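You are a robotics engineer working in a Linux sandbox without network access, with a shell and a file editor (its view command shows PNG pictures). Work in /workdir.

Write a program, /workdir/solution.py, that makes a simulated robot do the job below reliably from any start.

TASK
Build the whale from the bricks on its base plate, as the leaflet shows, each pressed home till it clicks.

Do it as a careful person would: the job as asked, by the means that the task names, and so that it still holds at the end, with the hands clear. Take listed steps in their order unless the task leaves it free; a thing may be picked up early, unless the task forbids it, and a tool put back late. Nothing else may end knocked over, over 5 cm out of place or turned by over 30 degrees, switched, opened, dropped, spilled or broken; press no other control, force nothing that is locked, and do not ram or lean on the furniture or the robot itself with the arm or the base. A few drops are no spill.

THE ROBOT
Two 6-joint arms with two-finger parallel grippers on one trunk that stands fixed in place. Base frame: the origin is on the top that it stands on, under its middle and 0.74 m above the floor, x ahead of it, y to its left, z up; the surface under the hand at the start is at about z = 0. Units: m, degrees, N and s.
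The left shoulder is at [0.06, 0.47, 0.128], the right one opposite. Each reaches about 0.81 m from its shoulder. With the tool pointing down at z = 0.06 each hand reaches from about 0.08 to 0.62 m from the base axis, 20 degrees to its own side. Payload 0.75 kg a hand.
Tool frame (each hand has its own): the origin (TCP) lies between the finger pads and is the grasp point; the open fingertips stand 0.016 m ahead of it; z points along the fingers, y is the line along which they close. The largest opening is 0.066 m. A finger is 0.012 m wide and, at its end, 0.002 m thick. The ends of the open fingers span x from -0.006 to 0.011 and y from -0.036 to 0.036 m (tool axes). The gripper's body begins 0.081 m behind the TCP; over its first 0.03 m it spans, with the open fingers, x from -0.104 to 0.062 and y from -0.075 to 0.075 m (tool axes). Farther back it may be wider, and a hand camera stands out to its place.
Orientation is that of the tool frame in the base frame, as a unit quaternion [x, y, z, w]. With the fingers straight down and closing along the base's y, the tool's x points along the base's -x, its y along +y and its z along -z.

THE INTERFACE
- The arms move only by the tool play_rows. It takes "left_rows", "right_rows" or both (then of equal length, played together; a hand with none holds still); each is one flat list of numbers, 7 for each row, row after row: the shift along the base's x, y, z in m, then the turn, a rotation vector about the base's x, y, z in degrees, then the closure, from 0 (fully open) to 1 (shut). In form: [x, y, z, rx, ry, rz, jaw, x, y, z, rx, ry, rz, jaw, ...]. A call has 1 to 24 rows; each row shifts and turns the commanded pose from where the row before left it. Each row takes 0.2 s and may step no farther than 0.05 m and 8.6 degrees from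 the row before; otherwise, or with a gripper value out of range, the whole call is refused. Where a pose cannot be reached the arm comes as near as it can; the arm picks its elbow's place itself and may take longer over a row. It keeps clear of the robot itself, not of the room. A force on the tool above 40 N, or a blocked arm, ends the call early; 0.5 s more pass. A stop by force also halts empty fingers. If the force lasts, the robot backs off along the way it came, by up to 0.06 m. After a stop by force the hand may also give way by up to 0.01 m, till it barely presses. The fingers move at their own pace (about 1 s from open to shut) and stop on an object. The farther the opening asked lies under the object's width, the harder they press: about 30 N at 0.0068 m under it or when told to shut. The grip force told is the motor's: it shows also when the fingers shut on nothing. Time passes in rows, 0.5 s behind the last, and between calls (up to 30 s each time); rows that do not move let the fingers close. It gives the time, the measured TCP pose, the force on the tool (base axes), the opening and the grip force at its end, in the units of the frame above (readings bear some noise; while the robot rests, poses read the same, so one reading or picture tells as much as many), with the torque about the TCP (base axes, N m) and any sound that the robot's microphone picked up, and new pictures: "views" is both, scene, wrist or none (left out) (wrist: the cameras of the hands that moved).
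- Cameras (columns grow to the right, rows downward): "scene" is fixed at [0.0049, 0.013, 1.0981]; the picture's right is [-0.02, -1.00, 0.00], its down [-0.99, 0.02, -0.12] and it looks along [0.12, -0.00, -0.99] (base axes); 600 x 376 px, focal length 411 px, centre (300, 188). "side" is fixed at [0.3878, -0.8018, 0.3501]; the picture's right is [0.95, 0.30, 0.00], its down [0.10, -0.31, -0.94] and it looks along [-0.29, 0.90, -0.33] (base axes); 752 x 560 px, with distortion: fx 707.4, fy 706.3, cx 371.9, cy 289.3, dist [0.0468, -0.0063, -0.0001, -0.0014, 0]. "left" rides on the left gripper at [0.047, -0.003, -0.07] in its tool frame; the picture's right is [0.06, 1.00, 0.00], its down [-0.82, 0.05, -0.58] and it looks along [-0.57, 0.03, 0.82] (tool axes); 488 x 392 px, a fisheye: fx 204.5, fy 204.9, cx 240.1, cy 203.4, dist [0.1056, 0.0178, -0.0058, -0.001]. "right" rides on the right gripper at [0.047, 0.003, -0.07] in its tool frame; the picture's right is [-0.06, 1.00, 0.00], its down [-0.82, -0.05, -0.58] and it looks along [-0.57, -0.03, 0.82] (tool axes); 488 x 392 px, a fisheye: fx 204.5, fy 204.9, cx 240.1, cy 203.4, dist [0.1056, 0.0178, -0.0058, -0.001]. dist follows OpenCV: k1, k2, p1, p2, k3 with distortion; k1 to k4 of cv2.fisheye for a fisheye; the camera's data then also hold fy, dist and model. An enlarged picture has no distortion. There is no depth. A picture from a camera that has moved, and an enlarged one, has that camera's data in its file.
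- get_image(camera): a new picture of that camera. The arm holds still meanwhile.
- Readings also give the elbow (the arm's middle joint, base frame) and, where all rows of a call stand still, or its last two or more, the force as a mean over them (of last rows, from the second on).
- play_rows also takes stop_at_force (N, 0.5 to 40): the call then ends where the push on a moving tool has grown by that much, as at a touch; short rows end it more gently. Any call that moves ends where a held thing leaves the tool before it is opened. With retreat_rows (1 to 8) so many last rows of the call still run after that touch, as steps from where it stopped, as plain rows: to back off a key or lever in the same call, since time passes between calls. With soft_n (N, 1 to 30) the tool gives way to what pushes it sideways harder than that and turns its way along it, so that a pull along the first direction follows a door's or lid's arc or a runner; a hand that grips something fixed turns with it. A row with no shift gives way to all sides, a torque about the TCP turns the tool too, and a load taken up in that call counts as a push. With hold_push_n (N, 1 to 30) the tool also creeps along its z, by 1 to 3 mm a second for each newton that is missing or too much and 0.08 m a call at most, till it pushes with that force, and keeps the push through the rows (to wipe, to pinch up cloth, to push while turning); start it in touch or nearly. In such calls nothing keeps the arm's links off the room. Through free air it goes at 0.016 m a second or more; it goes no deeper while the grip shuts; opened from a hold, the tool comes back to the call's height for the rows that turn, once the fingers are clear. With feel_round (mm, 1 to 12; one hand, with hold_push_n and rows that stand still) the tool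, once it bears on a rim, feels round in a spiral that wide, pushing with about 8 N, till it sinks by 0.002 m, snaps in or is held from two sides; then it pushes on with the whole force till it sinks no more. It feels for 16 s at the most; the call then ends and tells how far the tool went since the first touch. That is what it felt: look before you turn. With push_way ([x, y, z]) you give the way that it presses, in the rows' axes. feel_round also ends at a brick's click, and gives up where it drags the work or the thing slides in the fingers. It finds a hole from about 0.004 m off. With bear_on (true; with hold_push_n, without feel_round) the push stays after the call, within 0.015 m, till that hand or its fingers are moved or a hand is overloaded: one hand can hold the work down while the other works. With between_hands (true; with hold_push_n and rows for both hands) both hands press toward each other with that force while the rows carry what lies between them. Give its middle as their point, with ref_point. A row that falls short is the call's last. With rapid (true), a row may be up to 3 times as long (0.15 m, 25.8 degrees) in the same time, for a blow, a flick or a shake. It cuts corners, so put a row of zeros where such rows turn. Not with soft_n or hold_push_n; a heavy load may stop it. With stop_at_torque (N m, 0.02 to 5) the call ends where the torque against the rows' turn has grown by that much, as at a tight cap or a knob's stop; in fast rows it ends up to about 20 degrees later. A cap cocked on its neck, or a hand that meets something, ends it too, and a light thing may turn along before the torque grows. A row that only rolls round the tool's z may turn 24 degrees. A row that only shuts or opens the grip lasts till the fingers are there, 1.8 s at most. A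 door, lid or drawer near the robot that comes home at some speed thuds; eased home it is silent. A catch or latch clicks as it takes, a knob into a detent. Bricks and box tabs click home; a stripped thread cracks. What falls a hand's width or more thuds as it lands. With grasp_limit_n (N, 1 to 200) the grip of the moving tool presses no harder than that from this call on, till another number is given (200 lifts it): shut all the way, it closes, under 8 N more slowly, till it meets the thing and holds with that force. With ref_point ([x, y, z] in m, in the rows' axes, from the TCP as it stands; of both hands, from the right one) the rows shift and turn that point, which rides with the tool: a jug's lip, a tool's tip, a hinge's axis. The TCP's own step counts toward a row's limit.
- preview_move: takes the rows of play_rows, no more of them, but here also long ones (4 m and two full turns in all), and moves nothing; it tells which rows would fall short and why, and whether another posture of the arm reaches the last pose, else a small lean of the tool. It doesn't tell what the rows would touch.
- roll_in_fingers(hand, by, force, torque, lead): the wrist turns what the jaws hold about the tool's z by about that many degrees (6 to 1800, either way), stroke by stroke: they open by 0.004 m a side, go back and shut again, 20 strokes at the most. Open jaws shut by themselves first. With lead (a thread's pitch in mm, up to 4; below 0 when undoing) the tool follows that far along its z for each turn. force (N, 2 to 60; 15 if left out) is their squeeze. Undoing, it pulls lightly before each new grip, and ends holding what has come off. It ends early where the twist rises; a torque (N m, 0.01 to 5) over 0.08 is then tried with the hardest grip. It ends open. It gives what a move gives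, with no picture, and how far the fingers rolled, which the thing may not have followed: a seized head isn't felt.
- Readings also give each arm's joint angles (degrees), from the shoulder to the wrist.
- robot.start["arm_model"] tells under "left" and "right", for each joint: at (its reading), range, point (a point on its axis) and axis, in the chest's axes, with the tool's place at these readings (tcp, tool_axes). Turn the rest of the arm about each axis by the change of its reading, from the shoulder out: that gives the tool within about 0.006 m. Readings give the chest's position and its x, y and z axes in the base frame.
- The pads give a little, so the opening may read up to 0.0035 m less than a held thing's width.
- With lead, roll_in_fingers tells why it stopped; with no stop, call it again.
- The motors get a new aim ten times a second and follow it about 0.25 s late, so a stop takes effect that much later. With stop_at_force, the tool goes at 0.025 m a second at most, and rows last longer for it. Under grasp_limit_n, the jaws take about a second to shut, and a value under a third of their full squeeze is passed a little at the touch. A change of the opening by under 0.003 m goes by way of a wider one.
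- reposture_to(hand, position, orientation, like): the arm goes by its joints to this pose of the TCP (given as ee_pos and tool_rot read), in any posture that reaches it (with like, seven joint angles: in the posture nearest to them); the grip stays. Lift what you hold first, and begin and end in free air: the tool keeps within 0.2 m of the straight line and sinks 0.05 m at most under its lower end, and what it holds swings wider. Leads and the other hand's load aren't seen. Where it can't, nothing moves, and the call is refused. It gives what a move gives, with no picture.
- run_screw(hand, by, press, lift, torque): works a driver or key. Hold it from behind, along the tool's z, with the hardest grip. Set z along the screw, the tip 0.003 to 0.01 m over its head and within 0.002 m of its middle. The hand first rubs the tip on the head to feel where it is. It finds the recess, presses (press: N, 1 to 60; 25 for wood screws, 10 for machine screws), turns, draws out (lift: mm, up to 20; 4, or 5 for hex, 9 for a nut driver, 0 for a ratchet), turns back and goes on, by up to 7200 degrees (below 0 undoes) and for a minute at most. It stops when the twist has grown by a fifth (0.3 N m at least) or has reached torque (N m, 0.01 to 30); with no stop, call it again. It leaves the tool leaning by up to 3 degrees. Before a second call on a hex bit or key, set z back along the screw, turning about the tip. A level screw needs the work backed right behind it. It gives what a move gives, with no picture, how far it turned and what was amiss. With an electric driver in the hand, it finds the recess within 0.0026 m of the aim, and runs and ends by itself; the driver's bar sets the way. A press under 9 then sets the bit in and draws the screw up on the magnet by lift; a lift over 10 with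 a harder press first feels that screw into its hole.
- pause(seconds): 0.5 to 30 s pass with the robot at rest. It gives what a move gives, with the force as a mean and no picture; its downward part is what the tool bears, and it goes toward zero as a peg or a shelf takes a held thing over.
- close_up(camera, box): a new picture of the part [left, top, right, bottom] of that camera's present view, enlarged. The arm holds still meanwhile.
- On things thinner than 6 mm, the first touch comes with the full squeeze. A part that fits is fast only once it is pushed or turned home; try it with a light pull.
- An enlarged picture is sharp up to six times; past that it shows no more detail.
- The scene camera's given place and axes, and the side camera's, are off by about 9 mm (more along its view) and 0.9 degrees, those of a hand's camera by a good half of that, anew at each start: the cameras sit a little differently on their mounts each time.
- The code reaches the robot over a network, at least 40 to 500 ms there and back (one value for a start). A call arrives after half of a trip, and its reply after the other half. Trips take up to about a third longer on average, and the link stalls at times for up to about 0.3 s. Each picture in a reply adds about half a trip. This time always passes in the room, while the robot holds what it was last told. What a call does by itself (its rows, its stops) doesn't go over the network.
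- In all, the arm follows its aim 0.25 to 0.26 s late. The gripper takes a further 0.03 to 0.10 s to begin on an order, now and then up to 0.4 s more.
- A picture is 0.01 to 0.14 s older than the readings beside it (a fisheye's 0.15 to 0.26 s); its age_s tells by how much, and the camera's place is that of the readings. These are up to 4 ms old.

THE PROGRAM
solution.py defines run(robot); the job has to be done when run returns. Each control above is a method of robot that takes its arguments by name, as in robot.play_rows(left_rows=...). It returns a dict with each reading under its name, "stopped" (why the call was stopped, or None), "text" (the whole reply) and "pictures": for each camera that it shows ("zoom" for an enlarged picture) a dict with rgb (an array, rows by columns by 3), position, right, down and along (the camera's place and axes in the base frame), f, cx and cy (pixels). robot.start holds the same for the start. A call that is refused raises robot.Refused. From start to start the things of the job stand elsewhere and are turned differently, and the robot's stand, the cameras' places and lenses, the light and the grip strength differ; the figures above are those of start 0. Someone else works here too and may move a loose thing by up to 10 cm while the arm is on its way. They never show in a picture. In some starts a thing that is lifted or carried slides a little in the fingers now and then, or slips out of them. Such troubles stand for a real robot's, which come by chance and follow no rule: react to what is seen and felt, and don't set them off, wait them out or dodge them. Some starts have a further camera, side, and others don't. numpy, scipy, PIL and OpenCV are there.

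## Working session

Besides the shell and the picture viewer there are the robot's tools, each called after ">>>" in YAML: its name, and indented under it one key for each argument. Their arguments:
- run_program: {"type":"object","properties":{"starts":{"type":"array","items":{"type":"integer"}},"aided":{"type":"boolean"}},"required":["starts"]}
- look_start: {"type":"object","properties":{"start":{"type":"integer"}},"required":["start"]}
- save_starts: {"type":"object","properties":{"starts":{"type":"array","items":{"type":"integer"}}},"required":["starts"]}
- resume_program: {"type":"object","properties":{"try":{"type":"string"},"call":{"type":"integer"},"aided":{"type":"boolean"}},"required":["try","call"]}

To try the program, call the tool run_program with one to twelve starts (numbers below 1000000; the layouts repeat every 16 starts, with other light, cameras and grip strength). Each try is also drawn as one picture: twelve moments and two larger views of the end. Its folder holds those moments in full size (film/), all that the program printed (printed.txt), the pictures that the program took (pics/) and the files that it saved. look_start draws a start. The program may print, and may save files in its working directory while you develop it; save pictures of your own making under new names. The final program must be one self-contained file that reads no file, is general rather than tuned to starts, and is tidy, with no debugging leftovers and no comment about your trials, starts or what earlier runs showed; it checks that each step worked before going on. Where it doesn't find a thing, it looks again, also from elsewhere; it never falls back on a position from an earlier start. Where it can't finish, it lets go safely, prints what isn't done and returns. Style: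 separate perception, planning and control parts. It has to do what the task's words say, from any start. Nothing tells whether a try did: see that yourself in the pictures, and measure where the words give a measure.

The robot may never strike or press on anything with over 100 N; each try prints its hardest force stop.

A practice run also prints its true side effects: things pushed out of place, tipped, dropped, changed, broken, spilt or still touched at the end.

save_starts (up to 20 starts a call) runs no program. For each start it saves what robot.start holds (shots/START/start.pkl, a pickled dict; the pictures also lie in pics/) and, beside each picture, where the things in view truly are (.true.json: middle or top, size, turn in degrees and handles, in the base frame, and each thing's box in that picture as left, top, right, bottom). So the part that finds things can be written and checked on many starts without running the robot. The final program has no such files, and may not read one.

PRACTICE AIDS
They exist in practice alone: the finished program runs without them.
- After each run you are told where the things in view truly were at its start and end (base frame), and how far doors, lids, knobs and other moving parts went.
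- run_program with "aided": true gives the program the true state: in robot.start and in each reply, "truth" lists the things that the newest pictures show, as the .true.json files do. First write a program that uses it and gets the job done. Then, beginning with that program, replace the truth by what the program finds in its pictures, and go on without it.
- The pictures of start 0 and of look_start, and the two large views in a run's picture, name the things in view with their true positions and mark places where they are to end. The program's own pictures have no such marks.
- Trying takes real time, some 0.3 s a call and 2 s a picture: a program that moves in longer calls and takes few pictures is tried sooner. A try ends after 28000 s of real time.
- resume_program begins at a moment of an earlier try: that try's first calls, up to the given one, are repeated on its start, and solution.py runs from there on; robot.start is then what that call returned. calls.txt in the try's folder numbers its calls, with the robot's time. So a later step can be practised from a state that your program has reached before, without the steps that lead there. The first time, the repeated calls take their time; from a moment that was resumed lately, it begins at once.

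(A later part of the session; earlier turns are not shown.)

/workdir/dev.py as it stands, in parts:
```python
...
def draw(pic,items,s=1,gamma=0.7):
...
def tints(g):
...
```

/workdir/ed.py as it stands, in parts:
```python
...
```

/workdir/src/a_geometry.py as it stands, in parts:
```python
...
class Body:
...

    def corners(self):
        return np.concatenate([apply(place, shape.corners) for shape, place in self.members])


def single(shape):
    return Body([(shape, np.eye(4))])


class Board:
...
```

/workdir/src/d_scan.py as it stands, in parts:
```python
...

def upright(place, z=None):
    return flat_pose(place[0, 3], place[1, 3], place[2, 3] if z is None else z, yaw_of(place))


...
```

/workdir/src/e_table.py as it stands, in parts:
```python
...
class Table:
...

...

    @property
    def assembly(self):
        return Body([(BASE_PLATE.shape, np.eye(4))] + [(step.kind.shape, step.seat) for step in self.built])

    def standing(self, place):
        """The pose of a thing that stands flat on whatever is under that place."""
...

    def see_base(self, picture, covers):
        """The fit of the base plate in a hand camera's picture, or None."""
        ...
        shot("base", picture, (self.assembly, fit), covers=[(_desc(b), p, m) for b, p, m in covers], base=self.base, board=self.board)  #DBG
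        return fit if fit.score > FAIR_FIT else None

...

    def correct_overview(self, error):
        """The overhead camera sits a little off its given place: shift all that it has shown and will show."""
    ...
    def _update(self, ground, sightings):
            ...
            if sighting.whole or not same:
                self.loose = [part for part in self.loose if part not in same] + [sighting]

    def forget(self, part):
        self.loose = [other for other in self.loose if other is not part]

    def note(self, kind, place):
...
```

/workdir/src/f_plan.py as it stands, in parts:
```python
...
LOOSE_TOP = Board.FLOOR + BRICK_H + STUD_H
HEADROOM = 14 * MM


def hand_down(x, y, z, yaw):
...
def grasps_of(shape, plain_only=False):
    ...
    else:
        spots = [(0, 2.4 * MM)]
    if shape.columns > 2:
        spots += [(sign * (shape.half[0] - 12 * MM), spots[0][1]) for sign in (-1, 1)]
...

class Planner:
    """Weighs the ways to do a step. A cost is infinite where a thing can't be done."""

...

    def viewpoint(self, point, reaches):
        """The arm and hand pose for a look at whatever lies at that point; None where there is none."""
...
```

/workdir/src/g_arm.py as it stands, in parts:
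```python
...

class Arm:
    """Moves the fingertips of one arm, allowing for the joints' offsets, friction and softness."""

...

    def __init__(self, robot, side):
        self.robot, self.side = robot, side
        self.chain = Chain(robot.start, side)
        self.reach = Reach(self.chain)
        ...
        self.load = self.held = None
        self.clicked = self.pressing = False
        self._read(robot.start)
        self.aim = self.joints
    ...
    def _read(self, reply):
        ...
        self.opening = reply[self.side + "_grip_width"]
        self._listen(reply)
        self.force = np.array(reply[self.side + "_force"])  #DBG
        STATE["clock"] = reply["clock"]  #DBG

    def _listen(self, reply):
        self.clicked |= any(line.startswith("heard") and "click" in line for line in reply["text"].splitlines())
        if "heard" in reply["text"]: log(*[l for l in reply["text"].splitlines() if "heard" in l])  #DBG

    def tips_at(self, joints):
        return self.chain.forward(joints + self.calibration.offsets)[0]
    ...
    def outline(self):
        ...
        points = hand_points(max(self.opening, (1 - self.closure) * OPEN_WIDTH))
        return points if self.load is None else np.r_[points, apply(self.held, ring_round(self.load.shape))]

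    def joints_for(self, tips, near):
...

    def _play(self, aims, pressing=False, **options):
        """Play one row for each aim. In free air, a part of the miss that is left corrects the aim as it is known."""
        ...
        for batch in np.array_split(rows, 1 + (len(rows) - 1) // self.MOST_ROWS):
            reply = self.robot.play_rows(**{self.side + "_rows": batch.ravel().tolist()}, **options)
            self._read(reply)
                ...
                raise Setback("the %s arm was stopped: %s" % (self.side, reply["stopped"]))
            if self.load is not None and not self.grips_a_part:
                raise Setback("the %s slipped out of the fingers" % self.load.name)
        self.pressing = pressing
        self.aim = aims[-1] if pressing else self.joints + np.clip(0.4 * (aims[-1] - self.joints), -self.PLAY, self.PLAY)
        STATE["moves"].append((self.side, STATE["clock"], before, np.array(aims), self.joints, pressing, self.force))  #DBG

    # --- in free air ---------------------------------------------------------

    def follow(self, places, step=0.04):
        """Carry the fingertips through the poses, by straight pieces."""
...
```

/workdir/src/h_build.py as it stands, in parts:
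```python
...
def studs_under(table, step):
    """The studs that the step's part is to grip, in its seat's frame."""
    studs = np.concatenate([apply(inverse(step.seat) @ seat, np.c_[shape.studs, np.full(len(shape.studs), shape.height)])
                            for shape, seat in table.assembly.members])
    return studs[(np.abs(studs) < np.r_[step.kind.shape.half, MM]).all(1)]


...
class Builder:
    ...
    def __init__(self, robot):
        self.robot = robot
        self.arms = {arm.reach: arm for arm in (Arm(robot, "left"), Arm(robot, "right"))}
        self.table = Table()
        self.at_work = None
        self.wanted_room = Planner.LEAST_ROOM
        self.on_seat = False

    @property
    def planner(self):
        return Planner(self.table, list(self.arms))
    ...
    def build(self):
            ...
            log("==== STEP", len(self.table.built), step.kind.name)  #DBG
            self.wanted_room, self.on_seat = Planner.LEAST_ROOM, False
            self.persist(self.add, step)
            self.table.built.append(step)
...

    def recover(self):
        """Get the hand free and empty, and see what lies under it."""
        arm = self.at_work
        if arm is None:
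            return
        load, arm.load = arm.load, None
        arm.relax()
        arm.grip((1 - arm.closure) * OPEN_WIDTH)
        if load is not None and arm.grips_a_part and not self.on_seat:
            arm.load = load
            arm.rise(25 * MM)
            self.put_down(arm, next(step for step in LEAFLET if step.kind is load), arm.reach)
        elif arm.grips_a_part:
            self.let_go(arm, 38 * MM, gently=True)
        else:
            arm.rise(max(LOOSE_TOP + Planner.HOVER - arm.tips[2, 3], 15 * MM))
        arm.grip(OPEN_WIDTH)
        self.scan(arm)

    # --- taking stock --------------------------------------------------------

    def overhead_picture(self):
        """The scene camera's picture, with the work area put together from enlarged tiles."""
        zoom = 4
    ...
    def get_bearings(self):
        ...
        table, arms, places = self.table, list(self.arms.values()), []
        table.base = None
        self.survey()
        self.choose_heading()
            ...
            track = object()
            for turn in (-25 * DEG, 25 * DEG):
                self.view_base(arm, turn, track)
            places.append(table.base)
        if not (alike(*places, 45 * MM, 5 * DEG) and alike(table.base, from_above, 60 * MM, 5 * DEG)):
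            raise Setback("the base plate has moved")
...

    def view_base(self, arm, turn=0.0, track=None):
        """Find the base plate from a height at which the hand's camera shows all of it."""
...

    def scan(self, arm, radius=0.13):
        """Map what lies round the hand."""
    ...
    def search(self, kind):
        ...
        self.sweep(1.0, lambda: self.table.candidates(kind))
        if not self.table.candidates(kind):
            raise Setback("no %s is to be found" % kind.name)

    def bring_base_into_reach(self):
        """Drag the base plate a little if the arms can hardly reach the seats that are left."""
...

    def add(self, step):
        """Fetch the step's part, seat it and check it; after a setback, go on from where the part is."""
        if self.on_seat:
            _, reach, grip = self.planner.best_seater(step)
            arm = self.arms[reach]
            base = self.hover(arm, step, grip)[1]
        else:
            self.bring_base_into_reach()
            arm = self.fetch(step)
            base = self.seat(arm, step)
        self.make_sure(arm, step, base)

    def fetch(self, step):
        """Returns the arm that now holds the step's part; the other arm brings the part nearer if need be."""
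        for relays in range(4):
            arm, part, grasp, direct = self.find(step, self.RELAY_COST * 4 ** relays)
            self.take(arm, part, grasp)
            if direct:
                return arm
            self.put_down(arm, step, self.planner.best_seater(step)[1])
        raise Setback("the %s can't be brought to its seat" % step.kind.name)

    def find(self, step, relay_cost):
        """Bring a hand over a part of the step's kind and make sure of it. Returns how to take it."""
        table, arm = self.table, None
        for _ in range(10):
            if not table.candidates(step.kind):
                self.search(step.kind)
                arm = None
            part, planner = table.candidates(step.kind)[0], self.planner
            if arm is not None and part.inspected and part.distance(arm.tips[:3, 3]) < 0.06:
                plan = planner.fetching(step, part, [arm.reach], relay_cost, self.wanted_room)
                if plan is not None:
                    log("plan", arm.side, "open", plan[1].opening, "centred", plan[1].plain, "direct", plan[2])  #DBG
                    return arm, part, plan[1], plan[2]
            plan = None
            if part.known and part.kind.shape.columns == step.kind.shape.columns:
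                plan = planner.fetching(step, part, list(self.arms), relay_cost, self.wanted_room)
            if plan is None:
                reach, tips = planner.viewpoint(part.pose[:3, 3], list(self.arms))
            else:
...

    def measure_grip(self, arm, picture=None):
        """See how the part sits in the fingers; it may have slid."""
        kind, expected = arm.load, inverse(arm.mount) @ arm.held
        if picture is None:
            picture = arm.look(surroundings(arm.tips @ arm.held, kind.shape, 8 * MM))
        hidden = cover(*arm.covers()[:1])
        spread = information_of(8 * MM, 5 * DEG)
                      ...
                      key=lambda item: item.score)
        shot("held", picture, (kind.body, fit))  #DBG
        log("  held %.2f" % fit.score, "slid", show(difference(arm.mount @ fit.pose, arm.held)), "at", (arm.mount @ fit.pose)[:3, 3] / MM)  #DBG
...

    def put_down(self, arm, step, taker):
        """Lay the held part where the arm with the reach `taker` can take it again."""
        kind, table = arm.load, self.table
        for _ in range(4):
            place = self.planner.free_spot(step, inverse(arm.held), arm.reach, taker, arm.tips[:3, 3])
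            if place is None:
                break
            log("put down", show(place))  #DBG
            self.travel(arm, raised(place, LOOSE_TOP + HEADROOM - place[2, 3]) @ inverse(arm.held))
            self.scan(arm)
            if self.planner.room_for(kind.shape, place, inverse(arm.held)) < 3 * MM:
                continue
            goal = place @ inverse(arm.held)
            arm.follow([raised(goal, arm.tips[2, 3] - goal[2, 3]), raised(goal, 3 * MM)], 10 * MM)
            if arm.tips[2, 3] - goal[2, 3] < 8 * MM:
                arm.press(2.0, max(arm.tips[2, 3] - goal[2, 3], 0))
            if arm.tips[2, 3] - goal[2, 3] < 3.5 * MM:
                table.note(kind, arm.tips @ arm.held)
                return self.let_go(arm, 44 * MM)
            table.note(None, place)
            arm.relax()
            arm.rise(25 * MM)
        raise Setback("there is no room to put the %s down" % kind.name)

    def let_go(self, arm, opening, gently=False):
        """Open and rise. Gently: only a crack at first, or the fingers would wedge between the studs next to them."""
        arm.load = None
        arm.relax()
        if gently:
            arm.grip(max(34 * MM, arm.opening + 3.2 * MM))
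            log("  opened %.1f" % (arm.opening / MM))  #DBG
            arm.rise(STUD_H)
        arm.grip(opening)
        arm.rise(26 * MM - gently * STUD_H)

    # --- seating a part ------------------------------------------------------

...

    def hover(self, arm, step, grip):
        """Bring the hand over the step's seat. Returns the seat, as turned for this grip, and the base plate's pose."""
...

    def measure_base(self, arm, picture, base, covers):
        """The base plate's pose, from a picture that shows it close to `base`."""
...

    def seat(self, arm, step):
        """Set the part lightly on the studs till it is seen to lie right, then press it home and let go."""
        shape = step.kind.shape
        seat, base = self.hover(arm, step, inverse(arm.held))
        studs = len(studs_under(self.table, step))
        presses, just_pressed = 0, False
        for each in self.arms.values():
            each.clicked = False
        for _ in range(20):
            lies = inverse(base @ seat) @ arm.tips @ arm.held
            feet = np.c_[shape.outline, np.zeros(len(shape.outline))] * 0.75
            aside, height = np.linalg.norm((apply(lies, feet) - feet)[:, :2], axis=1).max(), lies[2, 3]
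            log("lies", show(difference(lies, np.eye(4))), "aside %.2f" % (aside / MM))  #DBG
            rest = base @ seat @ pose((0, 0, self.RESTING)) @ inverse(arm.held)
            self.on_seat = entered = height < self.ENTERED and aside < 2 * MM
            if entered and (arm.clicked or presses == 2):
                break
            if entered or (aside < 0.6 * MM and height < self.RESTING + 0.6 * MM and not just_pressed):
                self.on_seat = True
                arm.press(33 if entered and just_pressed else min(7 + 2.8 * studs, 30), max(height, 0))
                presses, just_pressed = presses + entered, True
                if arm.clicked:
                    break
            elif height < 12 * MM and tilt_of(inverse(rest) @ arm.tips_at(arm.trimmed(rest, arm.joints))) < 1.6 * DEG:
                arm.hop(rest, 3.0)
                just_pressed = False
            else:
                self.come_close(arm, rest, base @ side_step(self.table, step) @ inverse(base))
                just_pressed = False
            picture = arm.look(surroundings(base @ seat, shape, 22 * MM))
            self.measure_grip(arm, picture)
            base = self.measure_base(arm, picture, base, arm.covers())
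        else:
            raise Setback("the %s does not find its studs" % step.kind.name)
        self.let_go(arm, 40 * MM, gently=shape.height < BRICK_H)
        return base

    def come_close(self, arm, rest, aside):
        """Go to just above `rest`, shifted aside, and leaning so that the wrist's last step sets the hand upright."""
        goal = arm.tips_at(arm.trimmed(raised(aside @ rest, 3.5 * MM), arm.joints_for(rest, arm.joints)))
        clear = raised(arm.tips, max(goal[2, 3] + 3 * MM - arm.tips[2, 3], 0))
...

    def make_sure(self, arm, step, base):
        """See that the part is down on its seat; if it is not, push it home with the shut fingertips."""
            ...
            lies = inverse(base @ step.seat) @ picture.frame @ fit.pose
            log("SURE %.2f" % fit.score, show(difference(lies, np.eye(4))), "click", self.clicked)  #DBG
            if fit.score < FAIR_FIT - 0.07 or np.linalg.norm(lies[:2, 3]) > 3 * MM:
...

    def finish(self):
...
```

```bash
cd /workdir
python3 - <<'E'
from ed import *
# ---------------- geometry
sub('a_geometry.py','''    def corners(self):
        return np.concatenate([apply(place, shape.corners) for shape, place in self.members])
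''','''    def corners(self):
        return np.concatenate([apply(place, shape.corners) for shape, place in self.members])

    def studs(self):
        """The feet of all studs, covered or not."""
        return np.concatenate([apply(place, np.c_[shape.studs, np.full(len(shape.studs), shape.height)])
                               for shape, place in self.members])
''')
# ---------------- strays
open('src/d_scan.py','a').write('''

def attitudes(shape, tilt):
    """The distinct ways in which a part can be tipped by that angle, as poses about its middle."""
    axes = circle(4)[0] @ rot((0, 0, np.pi / 4)) if 0 < tilt < np.pi else np.eye(3)[:1]
    count = int(round(shape.symmetry / (np.pi / 2)))
    return [pose(rotation=rot(tilt * axis)) @ pose((0, 0, -shape.height / 2)) for axis in axes[:count]]


def find_stray(ground, kind, middles, hidden):
    """The fit of a part that has fallen and lies anyhow, with its middle near one of the given points."""
    picture, shape = ground.picture, kind.shape
    step, spread, best = min(12 * DEG, 4 * MM / shape.half[0]), information_of(8 * MM, 10 * DEG), Fit(np.eye(4))
    for tilts in ((0,), (20,), (40, 90), (65, 180)):
        starts = []
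        for tilt, middle in itertools.product(np.array(tilts) * DEG, middles):
            yaws = np.arange(0, (2 * np.pi if 0 < tilt < np.pi else shape.symmetry) - 1e-3, step)
            for attitude in attitudes(shape, tilt):
                body = Body([(shape, attitude)])
                found = search_edges(picture, body, inverse(picture.frame) @ pose(middle), 0.7 * body.corners()[:, 2].max(),
                                     15 * MM, yaws, cell=1.1 * MM, keep=2)
                starts += [(score, place @ attitude) for score, place in found]
        for _, start in sorted(starts, key=lambda item: -item[0])[:30]:
            fit = fit_edges(picture, kind.body, start, spread, hidden, widths=(1.5, 1.0, 0.6, 0.3))
            whole = len(visible_edges(picture, kind.body, fit.pose, None, 1.2 * MM)[0])
            patch = ground.silhouette(kind.body, picture.frame @ fit.pose) & ground.visible
            if fit.count > max(0.55 * whole, 60) and patch.any():
                fit.score -= 0.5 * max(0.7 - ground.other[patch].mean(), 0)
                best = max(best, fit, key=lambda item: item.score)
        STRAYS.append((tilts, best.score, best.count))  #DBG
        if best.score > 0.55:
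            break
    return best
STRAYS = []  #DBG
''')
sub('e_table.py','''    def correct_overview(''','''    def see_stray(self, picture, covers, kind, middle):
        """The pose of a part that lies awry near `middle`, on the table or on the whale; or None."""
        back, whale = inverse(picture.frame), self.assembly
        covers = covers + [(part.kind.body, back @ part.pose, 3 * MM) for part in self.parts_near(middle, 0.2)
                           if part.known]
        built = [(Body(whale.members[1:]), back @ self.base, 3 * MM)] if self.built else []
        area = [middle[:2] - 0.16, middle[:2] + 0.16]
        ground = Ground(picture, cover(*covers, *built), area)
        middles = [ground.middle(patch, floor_at(self.board, middle) + height)
                   for patch in ground.patches(ground.other) if patch.sum() * ground.CELL ** 2 < 0.009
                   and (colour_distance(ground.tints[patch][::7], kind.colour) < 3).mean() > 0.3
                   for height in np.array([8, 20]) * MM]
        if np.linalg.norm((middle - self.base[:3, 3])[:2]) < 0.1:
            studs = whale.studs()
            for x in np.arange(-60, 61, 20) * MM:
                tops = np.unique(studs[np.abs(studs[:, 0] - x) < PITCH, 2].round(4))[-2:]
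                middles += [apply(self.base, (x, 0, top + STUD_H + kind.shape.height / 2)) for top in tops]
        fit = find_stray(Ground(picture, cover(*covers), area), kind, middles,
                         cover(*covers, (whale, back @ self.base, 1.0 * MM)))
        shot("stray", picture, (kind.body, fit), covers=[(_desc(b), p, m) for b, p, m in covers], base=self.base, board=self.board, built=len(self.built), middle=middle, kind=kind.name)  #DBG
        log("stray %.2f" % fit.score, show(picture.frame @ fit.pose), len(middles), STRAYS); del STRAYS[:]  #DBG
        return picture.frame @ fit.pose if fit.score > FAIR_FIT else None

    def correct_overview(''')
E
cat > t32.py <<'E'
from dev import *
import sys
S=load_shots('022_start39');ims=[]
for n in (43,45):
    s=S[n];e=s['extra'];p=pic_of(s);tb=Table();tb.base=e['base'];tb.board=e['board'];tb.built=LEAFLET[:e['built']]
    covers=[(body_of(b),T,m) for b,T,m in e['covers']]
    t0=time.process_time();f=tb.see_base(p,covers);tb.base=p.frame@f.pose;print(f.score)
    P=tb.see_stray(p,covers,GREY_2X6,e['middle']);print(STATE['log'][-1],time.process_time()-t0)
    print(show(inverse(tb.base@LEAFLET[2].seat)@P))
    ims.append(draw(p,[(GREY_2X6.body,inverse(p.frame)@P,None)]))
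sheet(ims,2)
E
OMP_NUM_THREADS=1 python3 t32.py
```

```text
Traceback (most recent call last):
  File "/workdir/t32.py", line 7, in <module>
    t0=time.process_time();f=tb.see_base(p,covers);tb.base=p.frame@f.pose;print(f.score)
                                                                   ^^^^^^
AttributeError: 'NoneType' object has no attribute 'pose'
```

```bash
cd /workdir && cat > t33.py <<'E'
from dev import *
S=load_shots('022_start39');ims=[]
for n in (43,45):
    s=S[n];e=s['extra'];p=pic_of(s);tb=Table();tb.base=e['base'];tb.board=e['board'];tb.built=LEAFLET[:e['built']]
    covers=[(body_of(b),T,m) for b,T,m in e['covers']];hid=cover(*covers);g=Ground(p,hid)
    f=find_assembly(g,tb.assembly,tb.base,hid);print(f.score,f.kind_scores,green_match(g,tb.assembly,p.frame@f.pose),show(difference(p.frame@f.pose,tb.base)))
    ims.append(draw(p,[(tb.assembly,f.pose,hid)]))
sheet(ims,2)
E
OMP_NUM_THREADS=1 python3 t33.py
```

```text
0.4197577977022678 [np.float64(0.5013007787897285), np.float64(0.6075461405378607), np.float64(0.37255011146909583)] 0.6233663366336634 (-1.3 -3.5 0.1 | -0.3 -0.1 -0.1)
0.5059324508611127 [np.float64(0.5352444362694185), np.float64(0.6043175506980383), np.float64(0.3625634270006429)] 0.7595259799453054 (-2.2 -2.4 -0.2 | -0.1 0.0 -0.0)
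```

```bash
cd /workdir && python3 - <<'E'
from ed import *
sub('e_table.py','def see_base(self, picture, covers):','def see_base(self, picture, covers, least=FAIR_FIT):','return fit if fit.score > FAIR_FIT else None','return fit if fit.score > least else None')
E
sed -i 's/tb.see_base(p,covers)/tb.see_base(p,covers,.3)/' t32.py; OMP_NUM_THREADS=1 python3 t32.py; python3 - <<'E'
import pickle,numpy as np
s=pickle.load(open('/workdir/shots/0/start.pkl','rb'));print(s['arm_model']['left']['range'],s['arm_model']['left']['at'],s['arm_model']['left']['axis'])
E
```

```text
0.4197577977022678
    0 stray 0.70 (311 -30 36.4 y13 t0.6) 17 [((0,), np.float64(0.6987235014189187), 552)] 13.567645341
(-0 0 2.7 y-180 t0.3)
0.5059324508611127
    0 stray 0.65 (310 -29 36.1 y13 t0.5) 17 [((0,), np.float64(0.6475066001657467), 648)] 6.8407675290000025
(-0 0 2.8 y180 t0.5)
[[-175.0, 175.0], [-104.0, 70.0], [0.0, 0.0], [2.0, 178.0], [-175.0, 175.0], [-105.0, 126.0], [-175.0, 175.0]] [36.43, 9.24, 0.0, 80.49, 0.0, 91.55, 36.29] [[0.0, 0.0, -1.0], [0.5938, 0.8046, 0.0], [0.0, 0.0, 0.0], [0.5938, 0.8046, 0.0], [-0.8046, 0.5938, -0.0048], [0.5938, 0.8046, 0.0001], [0.0178, -0.0132, 0.9998]]
```

```bash
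cd /workdir && python3 - <<'E'
from ed import *
# ---------------- arm
sub('g_arm.py','''class Arm:
    """Moves''','''class Ear:
    """Follows the sounds of the bricks: a click as one goes home, a pop as one comes off."""

    def __init__(self):
        self.clicked = False

    def listen(self, reply):
        for line in reply["text"].splitlines():
            if line.startswith("heard") and ("click" in line or "pop" in line):
                self.clicked = line.rfind("click") > line.rfind("pop")
            if "heard" in line: log(line)  #DBG


class Arm:
    """Moves''','''    def __init__(self, robot, side):
        self.robot, self.side = robot, side
''','''    def __init__(self, robot, side, ear):
        self.robot, self.side, self.ear = robot, side, ear
''','''        self.clicked = self.pressing = False
''','''        self.pressing = False
''','''        self._listen(reply)
        self.force''','''        self.ear.listen(reply)
        self.force''','''    def _listen(self, reply):
        self.clicked |= any(line.startswith("heard") and "click" in line for line in reply["text"].splitlines())
        if "heard" in reply["text"]: log(*[l for l in reply["text"].splitlines() if "heard" in l])  #DBG

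''','','''        self._listen(reply)
        picture''','''        self.ear.listen(reply)
        picture''','"click", self.clicked)','"click", self.ear.clicked)',
'''            if self.load is not None and not self.grips_a_part:
                raise Setback("the %s slipped out of the fingers" % self.load.name)
''','','''self.joints, pressing, self.force))  #DBG
''','''self.joints, pressing, self.force))  #DBG
        if self.load is not None and not self.grips_a_part:
            log("opening", self.opening)  #DBG
            raise Setback("the %s slipped out of the fingers" % self.load.name)
''','def _play(self, aims, pressing=False, **options):','def _play(self, aims, pressing=False):',
'batch.ravel().tolist()}, **options)','batch.ravel().tolist()})',
'''        return points if self.load is None else np.r_[points, apply(self.held, ring_round(self.load.shape))]
''','''        if self.load is None:
            return points
        return np.r_[points, apply(self.held, np.r_[ring_round(self.load.shape), self.load.shape.corners])]
''')
# ---------------- planner
sub('f_plan.py','''        spots = [(0, 2.4 * MM)]
''','''        spots = [(0, 2.8 * MM)]
''','''class Planner:
''','''def rescue_grasps(shape, place):
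    """Grasps for a part that lies awry at `place`: across its width, with the hand no more than a little tilted."""
    grasps = []
    for axis in (0, 1) if shape.columns == 2 else (1,):
        middle = apply(place, (0, 0, SLOPE_LIP / 2 if shape.form == "slope" and axis == 0 else shape.height / 2))
        for across, lean, depth in itertools.product((place[:3, axis], -place[:3, axis]), (0, -12, 12, -25, 25), (-4, 0, 4)):
            roll = np.arcsin(across[2])
            if abs(roll) < 50 * DEG:
                turn = rot((-np.clip(roll, -MOST_LEAN, MOST_LEAN), 0, 0)) @ rot((0, lean * DEG, 0))
                tips = hand_down(*middle, np.arctan2(-across[0], across[1])) @ pose(turn[:, 2] * depth * MM, turn)
                grip = inverse(place) @ tips
                grasps.append(Grasp(grip, 1 + 6 * np.arccos(np.clip(-grip[2, 2], -1, 1)) + (depth < 0) + 6 * abs(roll)))
    return grasps


def laying(shape, held):
    """The fingertips' pose over a spot on the floor that lays a held part there, as upright as the hand may lean."""
    grip = inverse(held)
    excess = max(np.arccos(np.clip(-grip[2, 2], -1, 1)) - MOST_LEAN, 0)
    rest = pose(rotation=rot(excess * unit(np.cross(grip[:3, 2], (0, 0, -1)))))
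    lowest = np.r_[apply(rest, shape.corners), apply(rest @ grip, hand_points(2 * PITCH))][:, 2].min()
    return raised(rest @ grip, -lowest)


class Planner:
''','''HEADROOM = 14 * MM
''','''HEADROOM = 14 * MM
MOST_LEAN = 27 * DEG
''','''    def viewpoint(''','''    def rescuing(self, shape, place):
        """The best way to take a part that lies awry: (arm's reach, grasp), or None."""
        floor = floor_at(self.table.board, place[:3, 3])
        options = [(self.taking(reach, grasp, place, self.low, 0.5 * MM) + 0.5 * grasp.oddities, reach, grasp)
                   for grasp in rescue_grasps(shape, place) for reach in self.reaches
                   if apply(place @ grasp.tips, hand_points(grasp.opening))[:, 2].min() > floor + MM]
        cost, *way = min(options, key=lambda option: option[0], default=(np.inf,))
        return way if cost < np.inf else None

    def viewpoint(''')
sub('e_table.py','''self.parts_near(middle, 0.2)
                           if part.known]''','''self.parts_near(middle, 0.2)
                           if part.score > Sighting.CLEAR]''')
# ---------------- builder
sub('h_build.py','''    studs = np.concatenate([apply(inverse(step.seat) @ seat, np.c_[shape.studs, np.full(len(shape.studs), shape.height)])
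                            for shape, seat in table.assembly.members])
    return studs[(np.abs(studs) < np.r_[step.kind.shape.half, MM]).all(1)]
''','''    studs = apply(inverse(step.seat), table.assembly.studs())
    return studs[(np.abs(studs) < np.r_[step.kind.shape.half, MM]).all(1)]


def finger_room(table, tips):
    """How far the fingertips, at that pose in the base plate's frame, stay above the studs next to them."""
    ends = apply(tips, [(x, y, 0) for x in (-TIP_HALF, TIP_HALF) for y in (-20 * MM, 20 * MM)])
    offsets = ends[:, None] - (table.assembly.studs() + (0, 0, STUD_H))
    return offsets[np.linalg.norm(offsets[..., :2], axis=2) < 10 * MM, 2].min(initial=np.inf)


def lie_of(shape, place):
    """How a part lies at `place` in its seat's frame: how far it is aside, and how high."""
    lies = place @ flat_pose(0, 0, 0, wrap(yaw_of(place), shape.symmetry) - yaw_of(place))
    feet = np.c_[shape.outline, np.zeros(len(shape.outline))] * 0.75
    log("lies", show(difference(lies, np.eye(4))), "aside %.2f" % (np.linalg.norm((apply(lies, feet) - feet)[:, :2], axis=1).max() / MM))  #DBG
    return np.linalg.norm((apply(lies, feet) - feet)[:, :2], axis=1).max(), lies[2, 3]
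''','''        self.robot = robot
        self.arms = {arm.reach: arm for arm in (Arm(robot, "left"), Arm(robot, "right"))}
''','''        self.robot, self.ear = robot, Ear()
        self.arms = {arm.reach: arm for arm in (Arm(robot, "left", self.ear), Arm(robot, "right", self.ear))}
''','''        self.on_seat = False

    @property
    def planner''','''        self.on_studs = self.astray = False

    @property
    def planner''','''    @property
    def clicked(self):
        return any(arm.clicked for arm in self.arms.values())

''','','''            self.wanted_room, self.on_seat = Planner.LEAST_ROOM, False
''','''            self.wanted_room = Planner.LEAST_ROOM
            self.astray = self.ear.clicked = False
''','''        table.base = None
''','','''            for turn in (-25 * DEG, 25 * DEG):
                self.view_base(arm, turn, track)
''','''            for side in (-1, 1):
                self.view_base(arm, side * 25 * DEG, side * 40 * MM, track)
''','alike(*places, 45 * MM, 5 * DEG) and alike(table.base, from_above, 60 * MM, 5 * DEG)',
'alike(*places, 50 * MM, 9 * DEG) and alike(table.base, from_above, 65 * MM, 9 * DEG)')
between('h_build.py','    def recover(self):','    # --- taking stock','''    def recover(self):
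        """Get the hand free and empty, and see what lies under it."""
        arm, table = self.at_work, self.table
        if arm is None:
            return
        load, arm.load = arm.load, None
        arm.relax()
        arm.grip((1 - arm.closure) * OPEN_WIDTH)
        if load is not None and arm.grips_a_part and not self.on_studs:
            arm.load = load
            arm.rise(25 * MM)
            return self.put_down(arm, next(step for step in LEAFLET if step.kind is load), arm.reach)
        if arm.closure == 1 and arm.opening > 4 * MM:
            self.let_go(arm, max(arm.opening + 4 * MM, 38 * MM))
        arm.rise(max(LOOSE_TOP + Planner.HOVER - arm.tips[2, 3], 15 * MM))
        arm.grip(OPEN_WIDTH)
        self.astray |= load is not None
        known = [part for part in table.loose if part.kind is load and part.score > Sighting.CLEAR]
        self.scan(arm)
        if sum(part.kind is load and part.score > Sighting.CLEAR for part in table.loose) > len(known):
            self.astray = False

''')
between('h_build.py','    def view_base(','    def scan(','''    def view_base(self, arm, turn=0.0, aside=0.0, track=None):
        """Find the base plate from a height at which the hand's camera shows all of it; returns the picture."""
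        table = self.table
        height = max(0.1, apply(table.base, table.assembly.corners())[:, 2].max() + 0.06)
        tips = hand_down(*table.base[:2, 3], height, arm.reach.bearing(table.base[:3, 3]) + turn)
        tips[:3, 3] = arm.reach.towards(apply(tips, (0.02, aside, 0)), 40 * MM)
        self.travel(arm, tips)
        picture = arm.look(surroundings(table.base, BASE_PLATE.shape, 60 * MM))
        fit = table.see_base(picture, arm.covers(2 * MM), FAIR_FIT - 0.12 * self.astray)
        if fit is None:
            self.survey()
            raise Setback("the base plate is not where it was")
        table.base = table.standing(arm.learn_from(fit, track, Board.FLOOR))
        picture.frame = arm.camera
        log("calib %.2f" % fit.score, fit.rivalled, show(table.base), arm.calibration.offsets / DEG)  #DBG
        return picture

''')
sub('h_build.py','''        if not self.table.candidates(kind):
            raise Setback("no %s is to be found" % kind.name)
''','''        if not self.table.candidates(kind):
            self.astray = True
            raise Setback("no %s is to be found" % kind.name)
''')
between('h_build.py','    def add(self, step):','    def measure_grip(','''    def add(self, step):
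        """Fetch the step's part, seat it and check it; after a setback, go on from where the part is."""
        if self.astray and self.retrieve(step):
            return
        self.bring_base_into_reach()
        arm = self.fetch(step)
        base = self.seat(arm, step)
        if not self.press_home(arm, step, base):
            raise Setback("the %s is not seated" % step.kind.name)

    def fetch(self, step):
        """Returns the arm that now holds the step's part; the other arm brings the part nearer if need be."""
        for relays in range(4):
            arm, part, grasp, direct = self.find(step, self.RELAY_COST * 4 ** relays)
            self.take(arm, step.kind, upright(part.pose), grasp)
            if direct:
                return arm
            self.put_down(arm, step, self.planner.best_seater(step)[1])
        raise Setback("the %s can't be brought to its seat" % step.kind.name)

    def find(self, step, relay_cost):
        """Bring a hand over a part of the step's kind and make sure of it. Returns how to take it."""
        table, arm, blocked = self.table, None, []
        for _ in range(10):
            if not table.candidates(step.kind):
                self.search(step.kind)
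                arm = None
            planner, candidates = self.planner, table.candidates(step.kind)
            for part in candidates:
                if arm is not None and part.inspected and part.distance(arm.tips[:3, 3]) < 0.06:
                    plan = planner.fetching(step, part, [arm.reach], relay_cost, self.wanted_room)
                    if plan is not None:
                        log("plan", arm.side, "open", plan[1].opening, "centred", plan[1].plain, "direct", plan[2])  #DBG
                        return arm, part, plan[1], plan[2]
            part, plan = candidates[0], None
            if part.known and part.kind.shape.columns == step.kind.shape.columns:
                plan = planner.fetching(step, part, list(self.arms), relay_cost, self.wanted_room)
            if plan is None:
                arm = self.go_over(*planner.viewpoint(part.pose[:3, 3], list(self.arms)))
            else:
                arm = self.go_over(plan[0], table.standing(part.pose) @ plan[1].tips)
            if arm is not None:
                self.scan(arm)
            table.forget(part)
        raise Setback("no %s can be taken" % step.kind.name)

    def go_over(self, reach, tips, least=LOOSE_TOP + Planner.HOVER):
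        """Bring the open hand of the arm with that reach above the pose, clear of the whale; returns the arm."""
        arm = self.arms.get(reach)
        if arm is not None:
            arm.set_opening(OPEN_WIDTH)
            lift = Obstacles(assembly_boxes(self.table)).lift_over(apply(tips, arm.outline()), 8 * MM)
            self.travel(arm, raised(tips, max(lift + HEADROOM, least - tips[2, 3])))
        return arm

    def find_fallen(self, step):
        """The pose of the step's part if it lies tipped over on the table or anyhow on the whale; else None."""
        table, kind = self.table, step.kind
        for part in list(table.loose):
            if part.score < Sighting.CLEAR and colour_distance(part.tint, kind.colour) < 4:
                arm = self.go_over(*self.planner.viewpoint(part.pose[:3, 3], list(self.arms)))
                place = arm and table.see_stray(arm.look(), arm.covers(2 * MM), kind, part.pose[:3, 3])
                if place is not None:
                    return place
        arm = self.arms[self.planner.best_seater(step)[1]]
        arm.set_opening(OPEN_WIDTH)
        for turn in (-35 * DEG, 35 * DEG):
            place = table.see_stray(self.view_base(arm, turn), arm.covers(2 * MM), kind, table.base[:3, 3])
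            if place is not None:
                return place
        return None

    def retrieve(self, step):
        """Deal with a part that has gone astray: press it home if it lies on its seat (True), else lay it down flat."""
        table, shape = self.table, step.kind.shape
        place = self.find_fallen(step)
        if place is None:
            self.astray = False
            return self.ear.clicked
        table.forget(*table.parts_near(place[:3, 3], table.SAME_PLACE))
        aside, height = lie_of(shape, inverse(table.base @ step.seat) @ place)
        over = apply(place, shape.corners)[:, 2].max() + 25 * MM
        if aside < 2.5 * MM and height < self.RESTING + 3 * MM:
            _, reach, grip = self.planner.best_seater(step)
            arm = self.go_over(reach, table.base @ self.planner.seating(reach, step, grip)[1] @ grip, over)
            if self.press_home(arm, step, table.base):
                return True
        way = self.planner.rescuing(shape, place)
        if way is None:
            raise Setback("the fallen %s can't be taken" % step.kind.name)
        reach, grasp = way
        arm = self.go_over(reach, place @ grasp.tips, over)
        self.take(arm, step.kind, place, grasp, flat=False)
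        self.put_down(arm, step, self.planner.best_seater(step)[1])
        return False

    def take(self, arm, kind, place, grasp, flat=True):
        """Take the part that lies at `place`, after a last look at it from close by."""
        table, goal = self.table, place @ grasp.tips
        over = raised(goal, apply(place, kind.shape.corners)[:, 2].max() + STUD_H + 8 * MM - goal[2, 3])
        level = raised(goal, arm.tips[2, 3] - goal[2, 3])
        arm.set_opening(grasp.opening)
        if abs(wrap(hand_yaw(goal) - hand_yaw(arm.tips))) > 20 * DEG:
            self.travel(arm, level)
        arm.follow([level, over], 15 * MM)

        picture = arm.look(surroundings(place, kind.shape, 8 * MM))
        hidden = cover(*arm.covers(), (table.assembly, inverse(picture.frame) @ table.base, -1 * MM))
        if flat:
            fit = fit_standing(picture, kind.body, place, kind.shape.height, 7 * MM, np.arange(-6, 7, 3) * DEG, hidden, 0.6 * MM)
        else:
            fit = fit_near(picture, kind, [inverse(picture.frame) @ place], hidden)
        shot("take", picture, (kind.body, fit))  #DBG
        log("take %.2f" % fit.score, show(difference(arm.camera @ fit.pose, place)), arm.calibration.offsets / DEG)  #DBG
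        if fit.score < FAIR_FIT:
            raise Setback("the %s is no longer where it was" % kind.name)
        place = upright(arm.learn_from(fit, floor=floor_at(table.board, place[:3, 3]))) if flat else arm.camera @ fit.pose
        goal = place @ grasp.tips
        arm.follow([raised(goal, arm.tips[2, 3] - goal[2, 3]), goal], 8 * MM)
        slack = 0.9 * MM if kind.shape.height < BRICK_H else 2 * MM
        for blocked in (6 * MM, 2.5 * MM, 2.5 * MM):
            miss = difference(arm.tips, goal)
            if miss[2] > blocked or (np.linalg.norm(miss[:2]) < 2 * MM and abs(miss[2]) < slack):
                break
            arm.trim(goal)
        if arm.tips[2, 3] - goal[2, 3] > 2.5 * MM:
            self.wanted_room += 1.5 * MM
            raise Setback("the fingers don't get down beside the %s" % kind.name)

        arm.grip(0.0)
        log("grip %.1f" % (arm.opening / MM), show(difference(goal, arm.tips)))  #DBG
        if not arm.grips_a_part:
            raise Setback("the fingers missed the %s" % kind.name)
        arm.load, arm.held = kind, inverse(arm.tips) @ place
        arm.held[1, 3] = inverse(grasp.tips)[1, 3]
        self.on_studs = self.astray = False
        table.forget(*table.parts_near(place[:3, 3], table.SAME_PLACE))
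        arm.rise(22 * MM)
        self.measure_grip(arm)

''')
between('h_build.py','        hidden = cover(*arm.covers()[:1])','        shot("held"','''        swings = [pose(rotation=rot((0, angle * DEG, 0))) for angle in (0, -14, 14, -28, 28)]
        fit = fit_near(picture, kind, [inverse(arm.mount) @ swing @ arm.held for swing in swings], cover(*arm.covers()[:1]))
''')
sub('h_build.py','''        kind, expected = arm.load, inverse(arm.mount) @ arm.held
''','''        kind = arm.load
''')
sub('d_scan.py','''def upright(place''','''def fit_near(picture, kind, guesses, hidden):
    """Fit a part that should be at the first of the poses (camera frame); if it isn't, search round each in turn."""
    spread = information_of(8 * MM, 5 * DEG)
    best = fit_edges(picture, kind.body, guesses[0], spread, hidden)
    for guess in guesses:
        if best.score < 0.6 - 0.08 * (guess is not guesses[0]):
            found = search_edges(picture, kind.body, guess, kind.shape.height, 12 * MM, np.arange(-9, 10, 3) * DEG,
                                 (-4 * MM, 0, 4 * MM), hidden)
            best = max([best] + [fit_edges(picture, kind.body, place, spread, hidden) for _, place in found],
                       key=lambda fit: fit.score)
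    return best


def upright(place''')
sub('e_table.py','''    def forget(self, part):
        self.loose = [other for other in self.loose if other is not part]
''','''    def forget(self, *parts):
        self.loose = [part for part in self.loose if part not in parts]
''','''                self.loose = [part for part in self.loose if part not in same] + [sighting]
''','''                self.forget(*same)
                self.loose.append(sighting)
''')
between('h_build.py','    def put_down(','    # --- seating a part','''    def put_down(self, arm, step, taker):
        """Lay the held part where the arm with the reach `taker` can take it again."""
        kind, table = arm.load, self.table
        for _ in range(4):
            grip = laying(kind.shape, arm.held)
            place = self.planner.free_spot(step, grip, arm.reach, taker, arm.tips[:3, 3])
            if place is None:
                break
            log("put down", show(place))  #DBG
            self.travel(arm, raised(place @ grip, LOOSE_TOP + HEADROOM - place[2, 3]))
            self.scan(arm)
            grip = laying(kind.shape, arm.held)
            if self.planner.room_for(kind.shape, place, grip) < 3 * MM:
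                continue
            goal = place @ grip
            arm.follow([raised(goal, arm.tips[2, 3] - goal[2, 3]), raised(goal, 3 * MM)], 10 * MM)
            if arm.tips[2, 3] - goal[2, 3] < 8 * MM:
                arm.press(2.0, max(arm.tips[2, 3] - goal[2, 3], 0))
            if arm.tips[2, 3] - goal[2, 3] < 3.5 * MM:
                table.note(kind, upright(arm.tips @ arm.held, place[2, 3]))
                return self.let_go(arm, 44 * MM)
            table.note(None, place)
            arm.relax()
            arm.rise(25 * MM)
        raise Setback("there is no room to put the %s down" % kind.name)

    def let_go(self, arm, opening):
        arm.load = None
        arm.relax()
        arm.grip(opening)
        arm.rise(26 * MM)

''')
between('h_build.py','    def hover(self','    def measure_base','')
between('h_build.py','    def seat(self','    def come_close','''    def seat(self, arm, step):
        """Set the part lightly on the studs till it is seen to lie right, then press it home and let go.

        Where the fingers would jam between the studs beside the part, it is only set on. Returns the base plate's pose.
        """
        table, shape = self.table, step.kind.shape
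        seat = self.planner.seating(arm.reach, step, inverse(arm.held))[1]
        base = self.look_down_on(arm, seat @ inverse(arm.held))
        presses, just_pressed = 0, False
        for _ in range(20):
            aside, height = lie_of(shape, inverse(base @ seat) @ arm.tips @ arm.held)
            rest = base @ seat @ pose((0, 0, self.RESTING)) @ inverse(arm.held)
            room = finger_room(table, seat @ inverse(arm.held))
            self.on_studs = entered = height < self.ENTERED and aside < 2 * MM
            if entered and (self.ear.clicked or presses == 2):
                break
            if not entered and (room < -3.4 * MM or self.planner.strain(arm.reach, rest) == np.inf):
                raise Setback("the %s has slid too far in the fingers" % step.kind.name)
            if (entered and room > 0) or (aside < 0.6 * MM and height < self.RESTING + 0.6 * MM and not just_pressed):
                self.on_studs = True
                if room <= 0:
                    arm.press(4.5, 0.0)
                    break
                arm.press(33 if entered and just_pressed else min(7 + 2.8 * len(studs_under(table, step)), 30), max(height, 0))
                presses, just_pressed = presses + entered, True
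                if self.ear.clicked:
                    break
            elif height < 12 * MM and tilt_of(inverse(rest) @ arm.tips_at(arm.trimmed(rest, arm.joints))) < 1.6 * DEG:
                arm.hop(rest, 3.0)
                just_pressed = False
            else:
                self.come_close(arm, rest, base @ side_step(table, step) @ inverse(base))
                just_pressed = False
            picture = arm.look(surroundings(base @ seat, shape, 22 * MM))
            self.measure_grip(arm, picture)
            base = self.measure_base(arm, picture, base, arm.covers())
        else:
            raise Setback("the %s does not find its studs" % step.kind.name)
        self.astray = True
        self.let_go(arm, 39 * MM)
        return base

''')
between('h_build.py','    def make_sure(','    def finish(','''    def press_home(self, arm, step, base):
        """Push on the part's studs till it is seen to be down and has clicked. False if it does not lie on its seat."""
        kind, shape, studs = step.kind, step.kind.shape, studs_under(self.table, step)
        for pushes in range(4):
            picture = arm.look(surroundings(base @ step.seat, shape, 22 * MM))
            back = inverse(picture.frame)
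            base = self.measure_base(arm, picture, base, arm.covers() + [(kind.body, back @ base @ step.seat, 3 * MM)])
            hidden = cover(*arm.covers(), (self.table.assembly, back @ base, -0.3 * MM))
            fit = fit_near(picture, kind, [back @ base @ step.seat @ pose((0, 0, 0 if self.ear.clicked else 2 * MM))], hidden)
            shot("sure", picture, (kind.body, fit))  #DBG
            lies = inverse(base @ step.seat) @ picture.frame @ fit.pose
            gap = apply(lies, studs)[:, 2].max()
            there = fit.score > FAIR_FIT - 0.07 and lie_of(shape, lies)[0] < 2.5 * MM and gap > -3 * MM
            log("SURE %.2f" % fit.score, "gap %.1f" % (gap / MM), "click", self.ear.clicked)  #DBG
            if self.ear.clicked and (gap < 1.6 * MM or pushes or not there):
                return True
            if not there or (pushes > 1 and gap > 3 * MM):
                return False
            if pushes == 3:
                print("The %s is down, but no click was heard." % kind.name)
                return True
            middle = np.r_[np.clip(studs.mean(0)[:2], shape.studs.min(0), shape.studs.max(0)), shape.height + STUD_H]
            top = hand_down(*apply(base @ step.seat @ lies, middle), hand_yaw(arm.tips))
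            arm.grip(PITCH - TIP_THICK)
            arm.follow([raised(top, arm.tips[2, 3] - top[2, 3]), raised(top, 4 * MM)], 8 * MM)
            arm.hop(top, 3.0)
            arm.press(min(14 + 2 * len(studs) + 6 * pushes, 33), max(lies[2, 3], 0))
            arm.relax()
            arm.rise(16 * MM)
            arm.grip(44 * MM)

''')
sub('h_build.py','table, arm, blocked = self.table, None, []','table, arm = self.table, None')
E
cat > ov.py <<'E'
STATE["until"]=1700; STATE["most"]=16
DROPS = {0: (0, 0), 2: (1.5, 2), 3: (0, 0), 4: (-5, 0), 6: (4, 0), 7: (0, 0), 8: (0, 4), 10: (0, 13), 11: (2, 1)}
_look = Builder.look_down_on
def _drop(self, arm, grip):
    base = _look(self, arm, grip)
    k = len(self.table.built)
    if arm.load is not None and k in DROPS:
        dx, dy = DROPS.pop(k)
        if dx or dy:
            goal = base @ pose((dx * MM, dy * MM, 0)) @ grip
            arm.follow([raised(goal, arm.tips[2, 3] - goal[2, 3])])
        log("DROP", show(inverse(base @ LEAFLET[k].seat) @ arm.tips @ arm.held))
        load, arm.load = arm.load, None
        arm.grip(36 * MM); arm.load = load; arm.grip(0.0)
    return base
if SEED_DROPS: Builder.look_down_on = _drop
E
sed -i '1i SEED_DROPS = True' ov.py; ./build.sh ov.py; python3 - <<'E'
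import ast,builtins
src=open('/workdir/solution.py').read();t=ast.parse(src)
import symtable
def walk(tb,glob):
    for s in tb.get_symbols():
        if s.is_global() and s.is_referenced() and s.get_name() not in glob and not hasattr(builtins,s.get_name()): print('undefined',s.get_name(),tb.get_name())
    for c in tb.get_children(): walk(c,glob)
tb=symtable.symtable(src,'s','exec');g={s.get_name() for s in tb.get_symbols() if s.is_assigned() or s.is_imported() or s.is_namespace()}
walk(tb,g)
attrs={n.attr for n in ast.walk(t) if isinstance(n,ast.Attribute) and isinstance(n.ctx,ast.Store)}|{n.name for n in ast.walk(t) if isinstance(n,ast.FunctionDef)}|{x.id for n in ast.walk(t) if isinstance(n,ast.ClassDef) for a in n.body if isinstance(a,ast.Assign) for y in a.targets for x in ast.walk(y) if isinstance(x,ast.Name)}
print({n.attr for n in ast.walk(t) if isinstance(n,ast.Attribute) and isinstance(n.value,ast.Name) and n.value.id in('self','arm','table','planner','part','kind','shape','step','grasp','ground','picture','fit','reach') and n.attr not in attrs})
E
```

```text
2388 solution.py
set()
```

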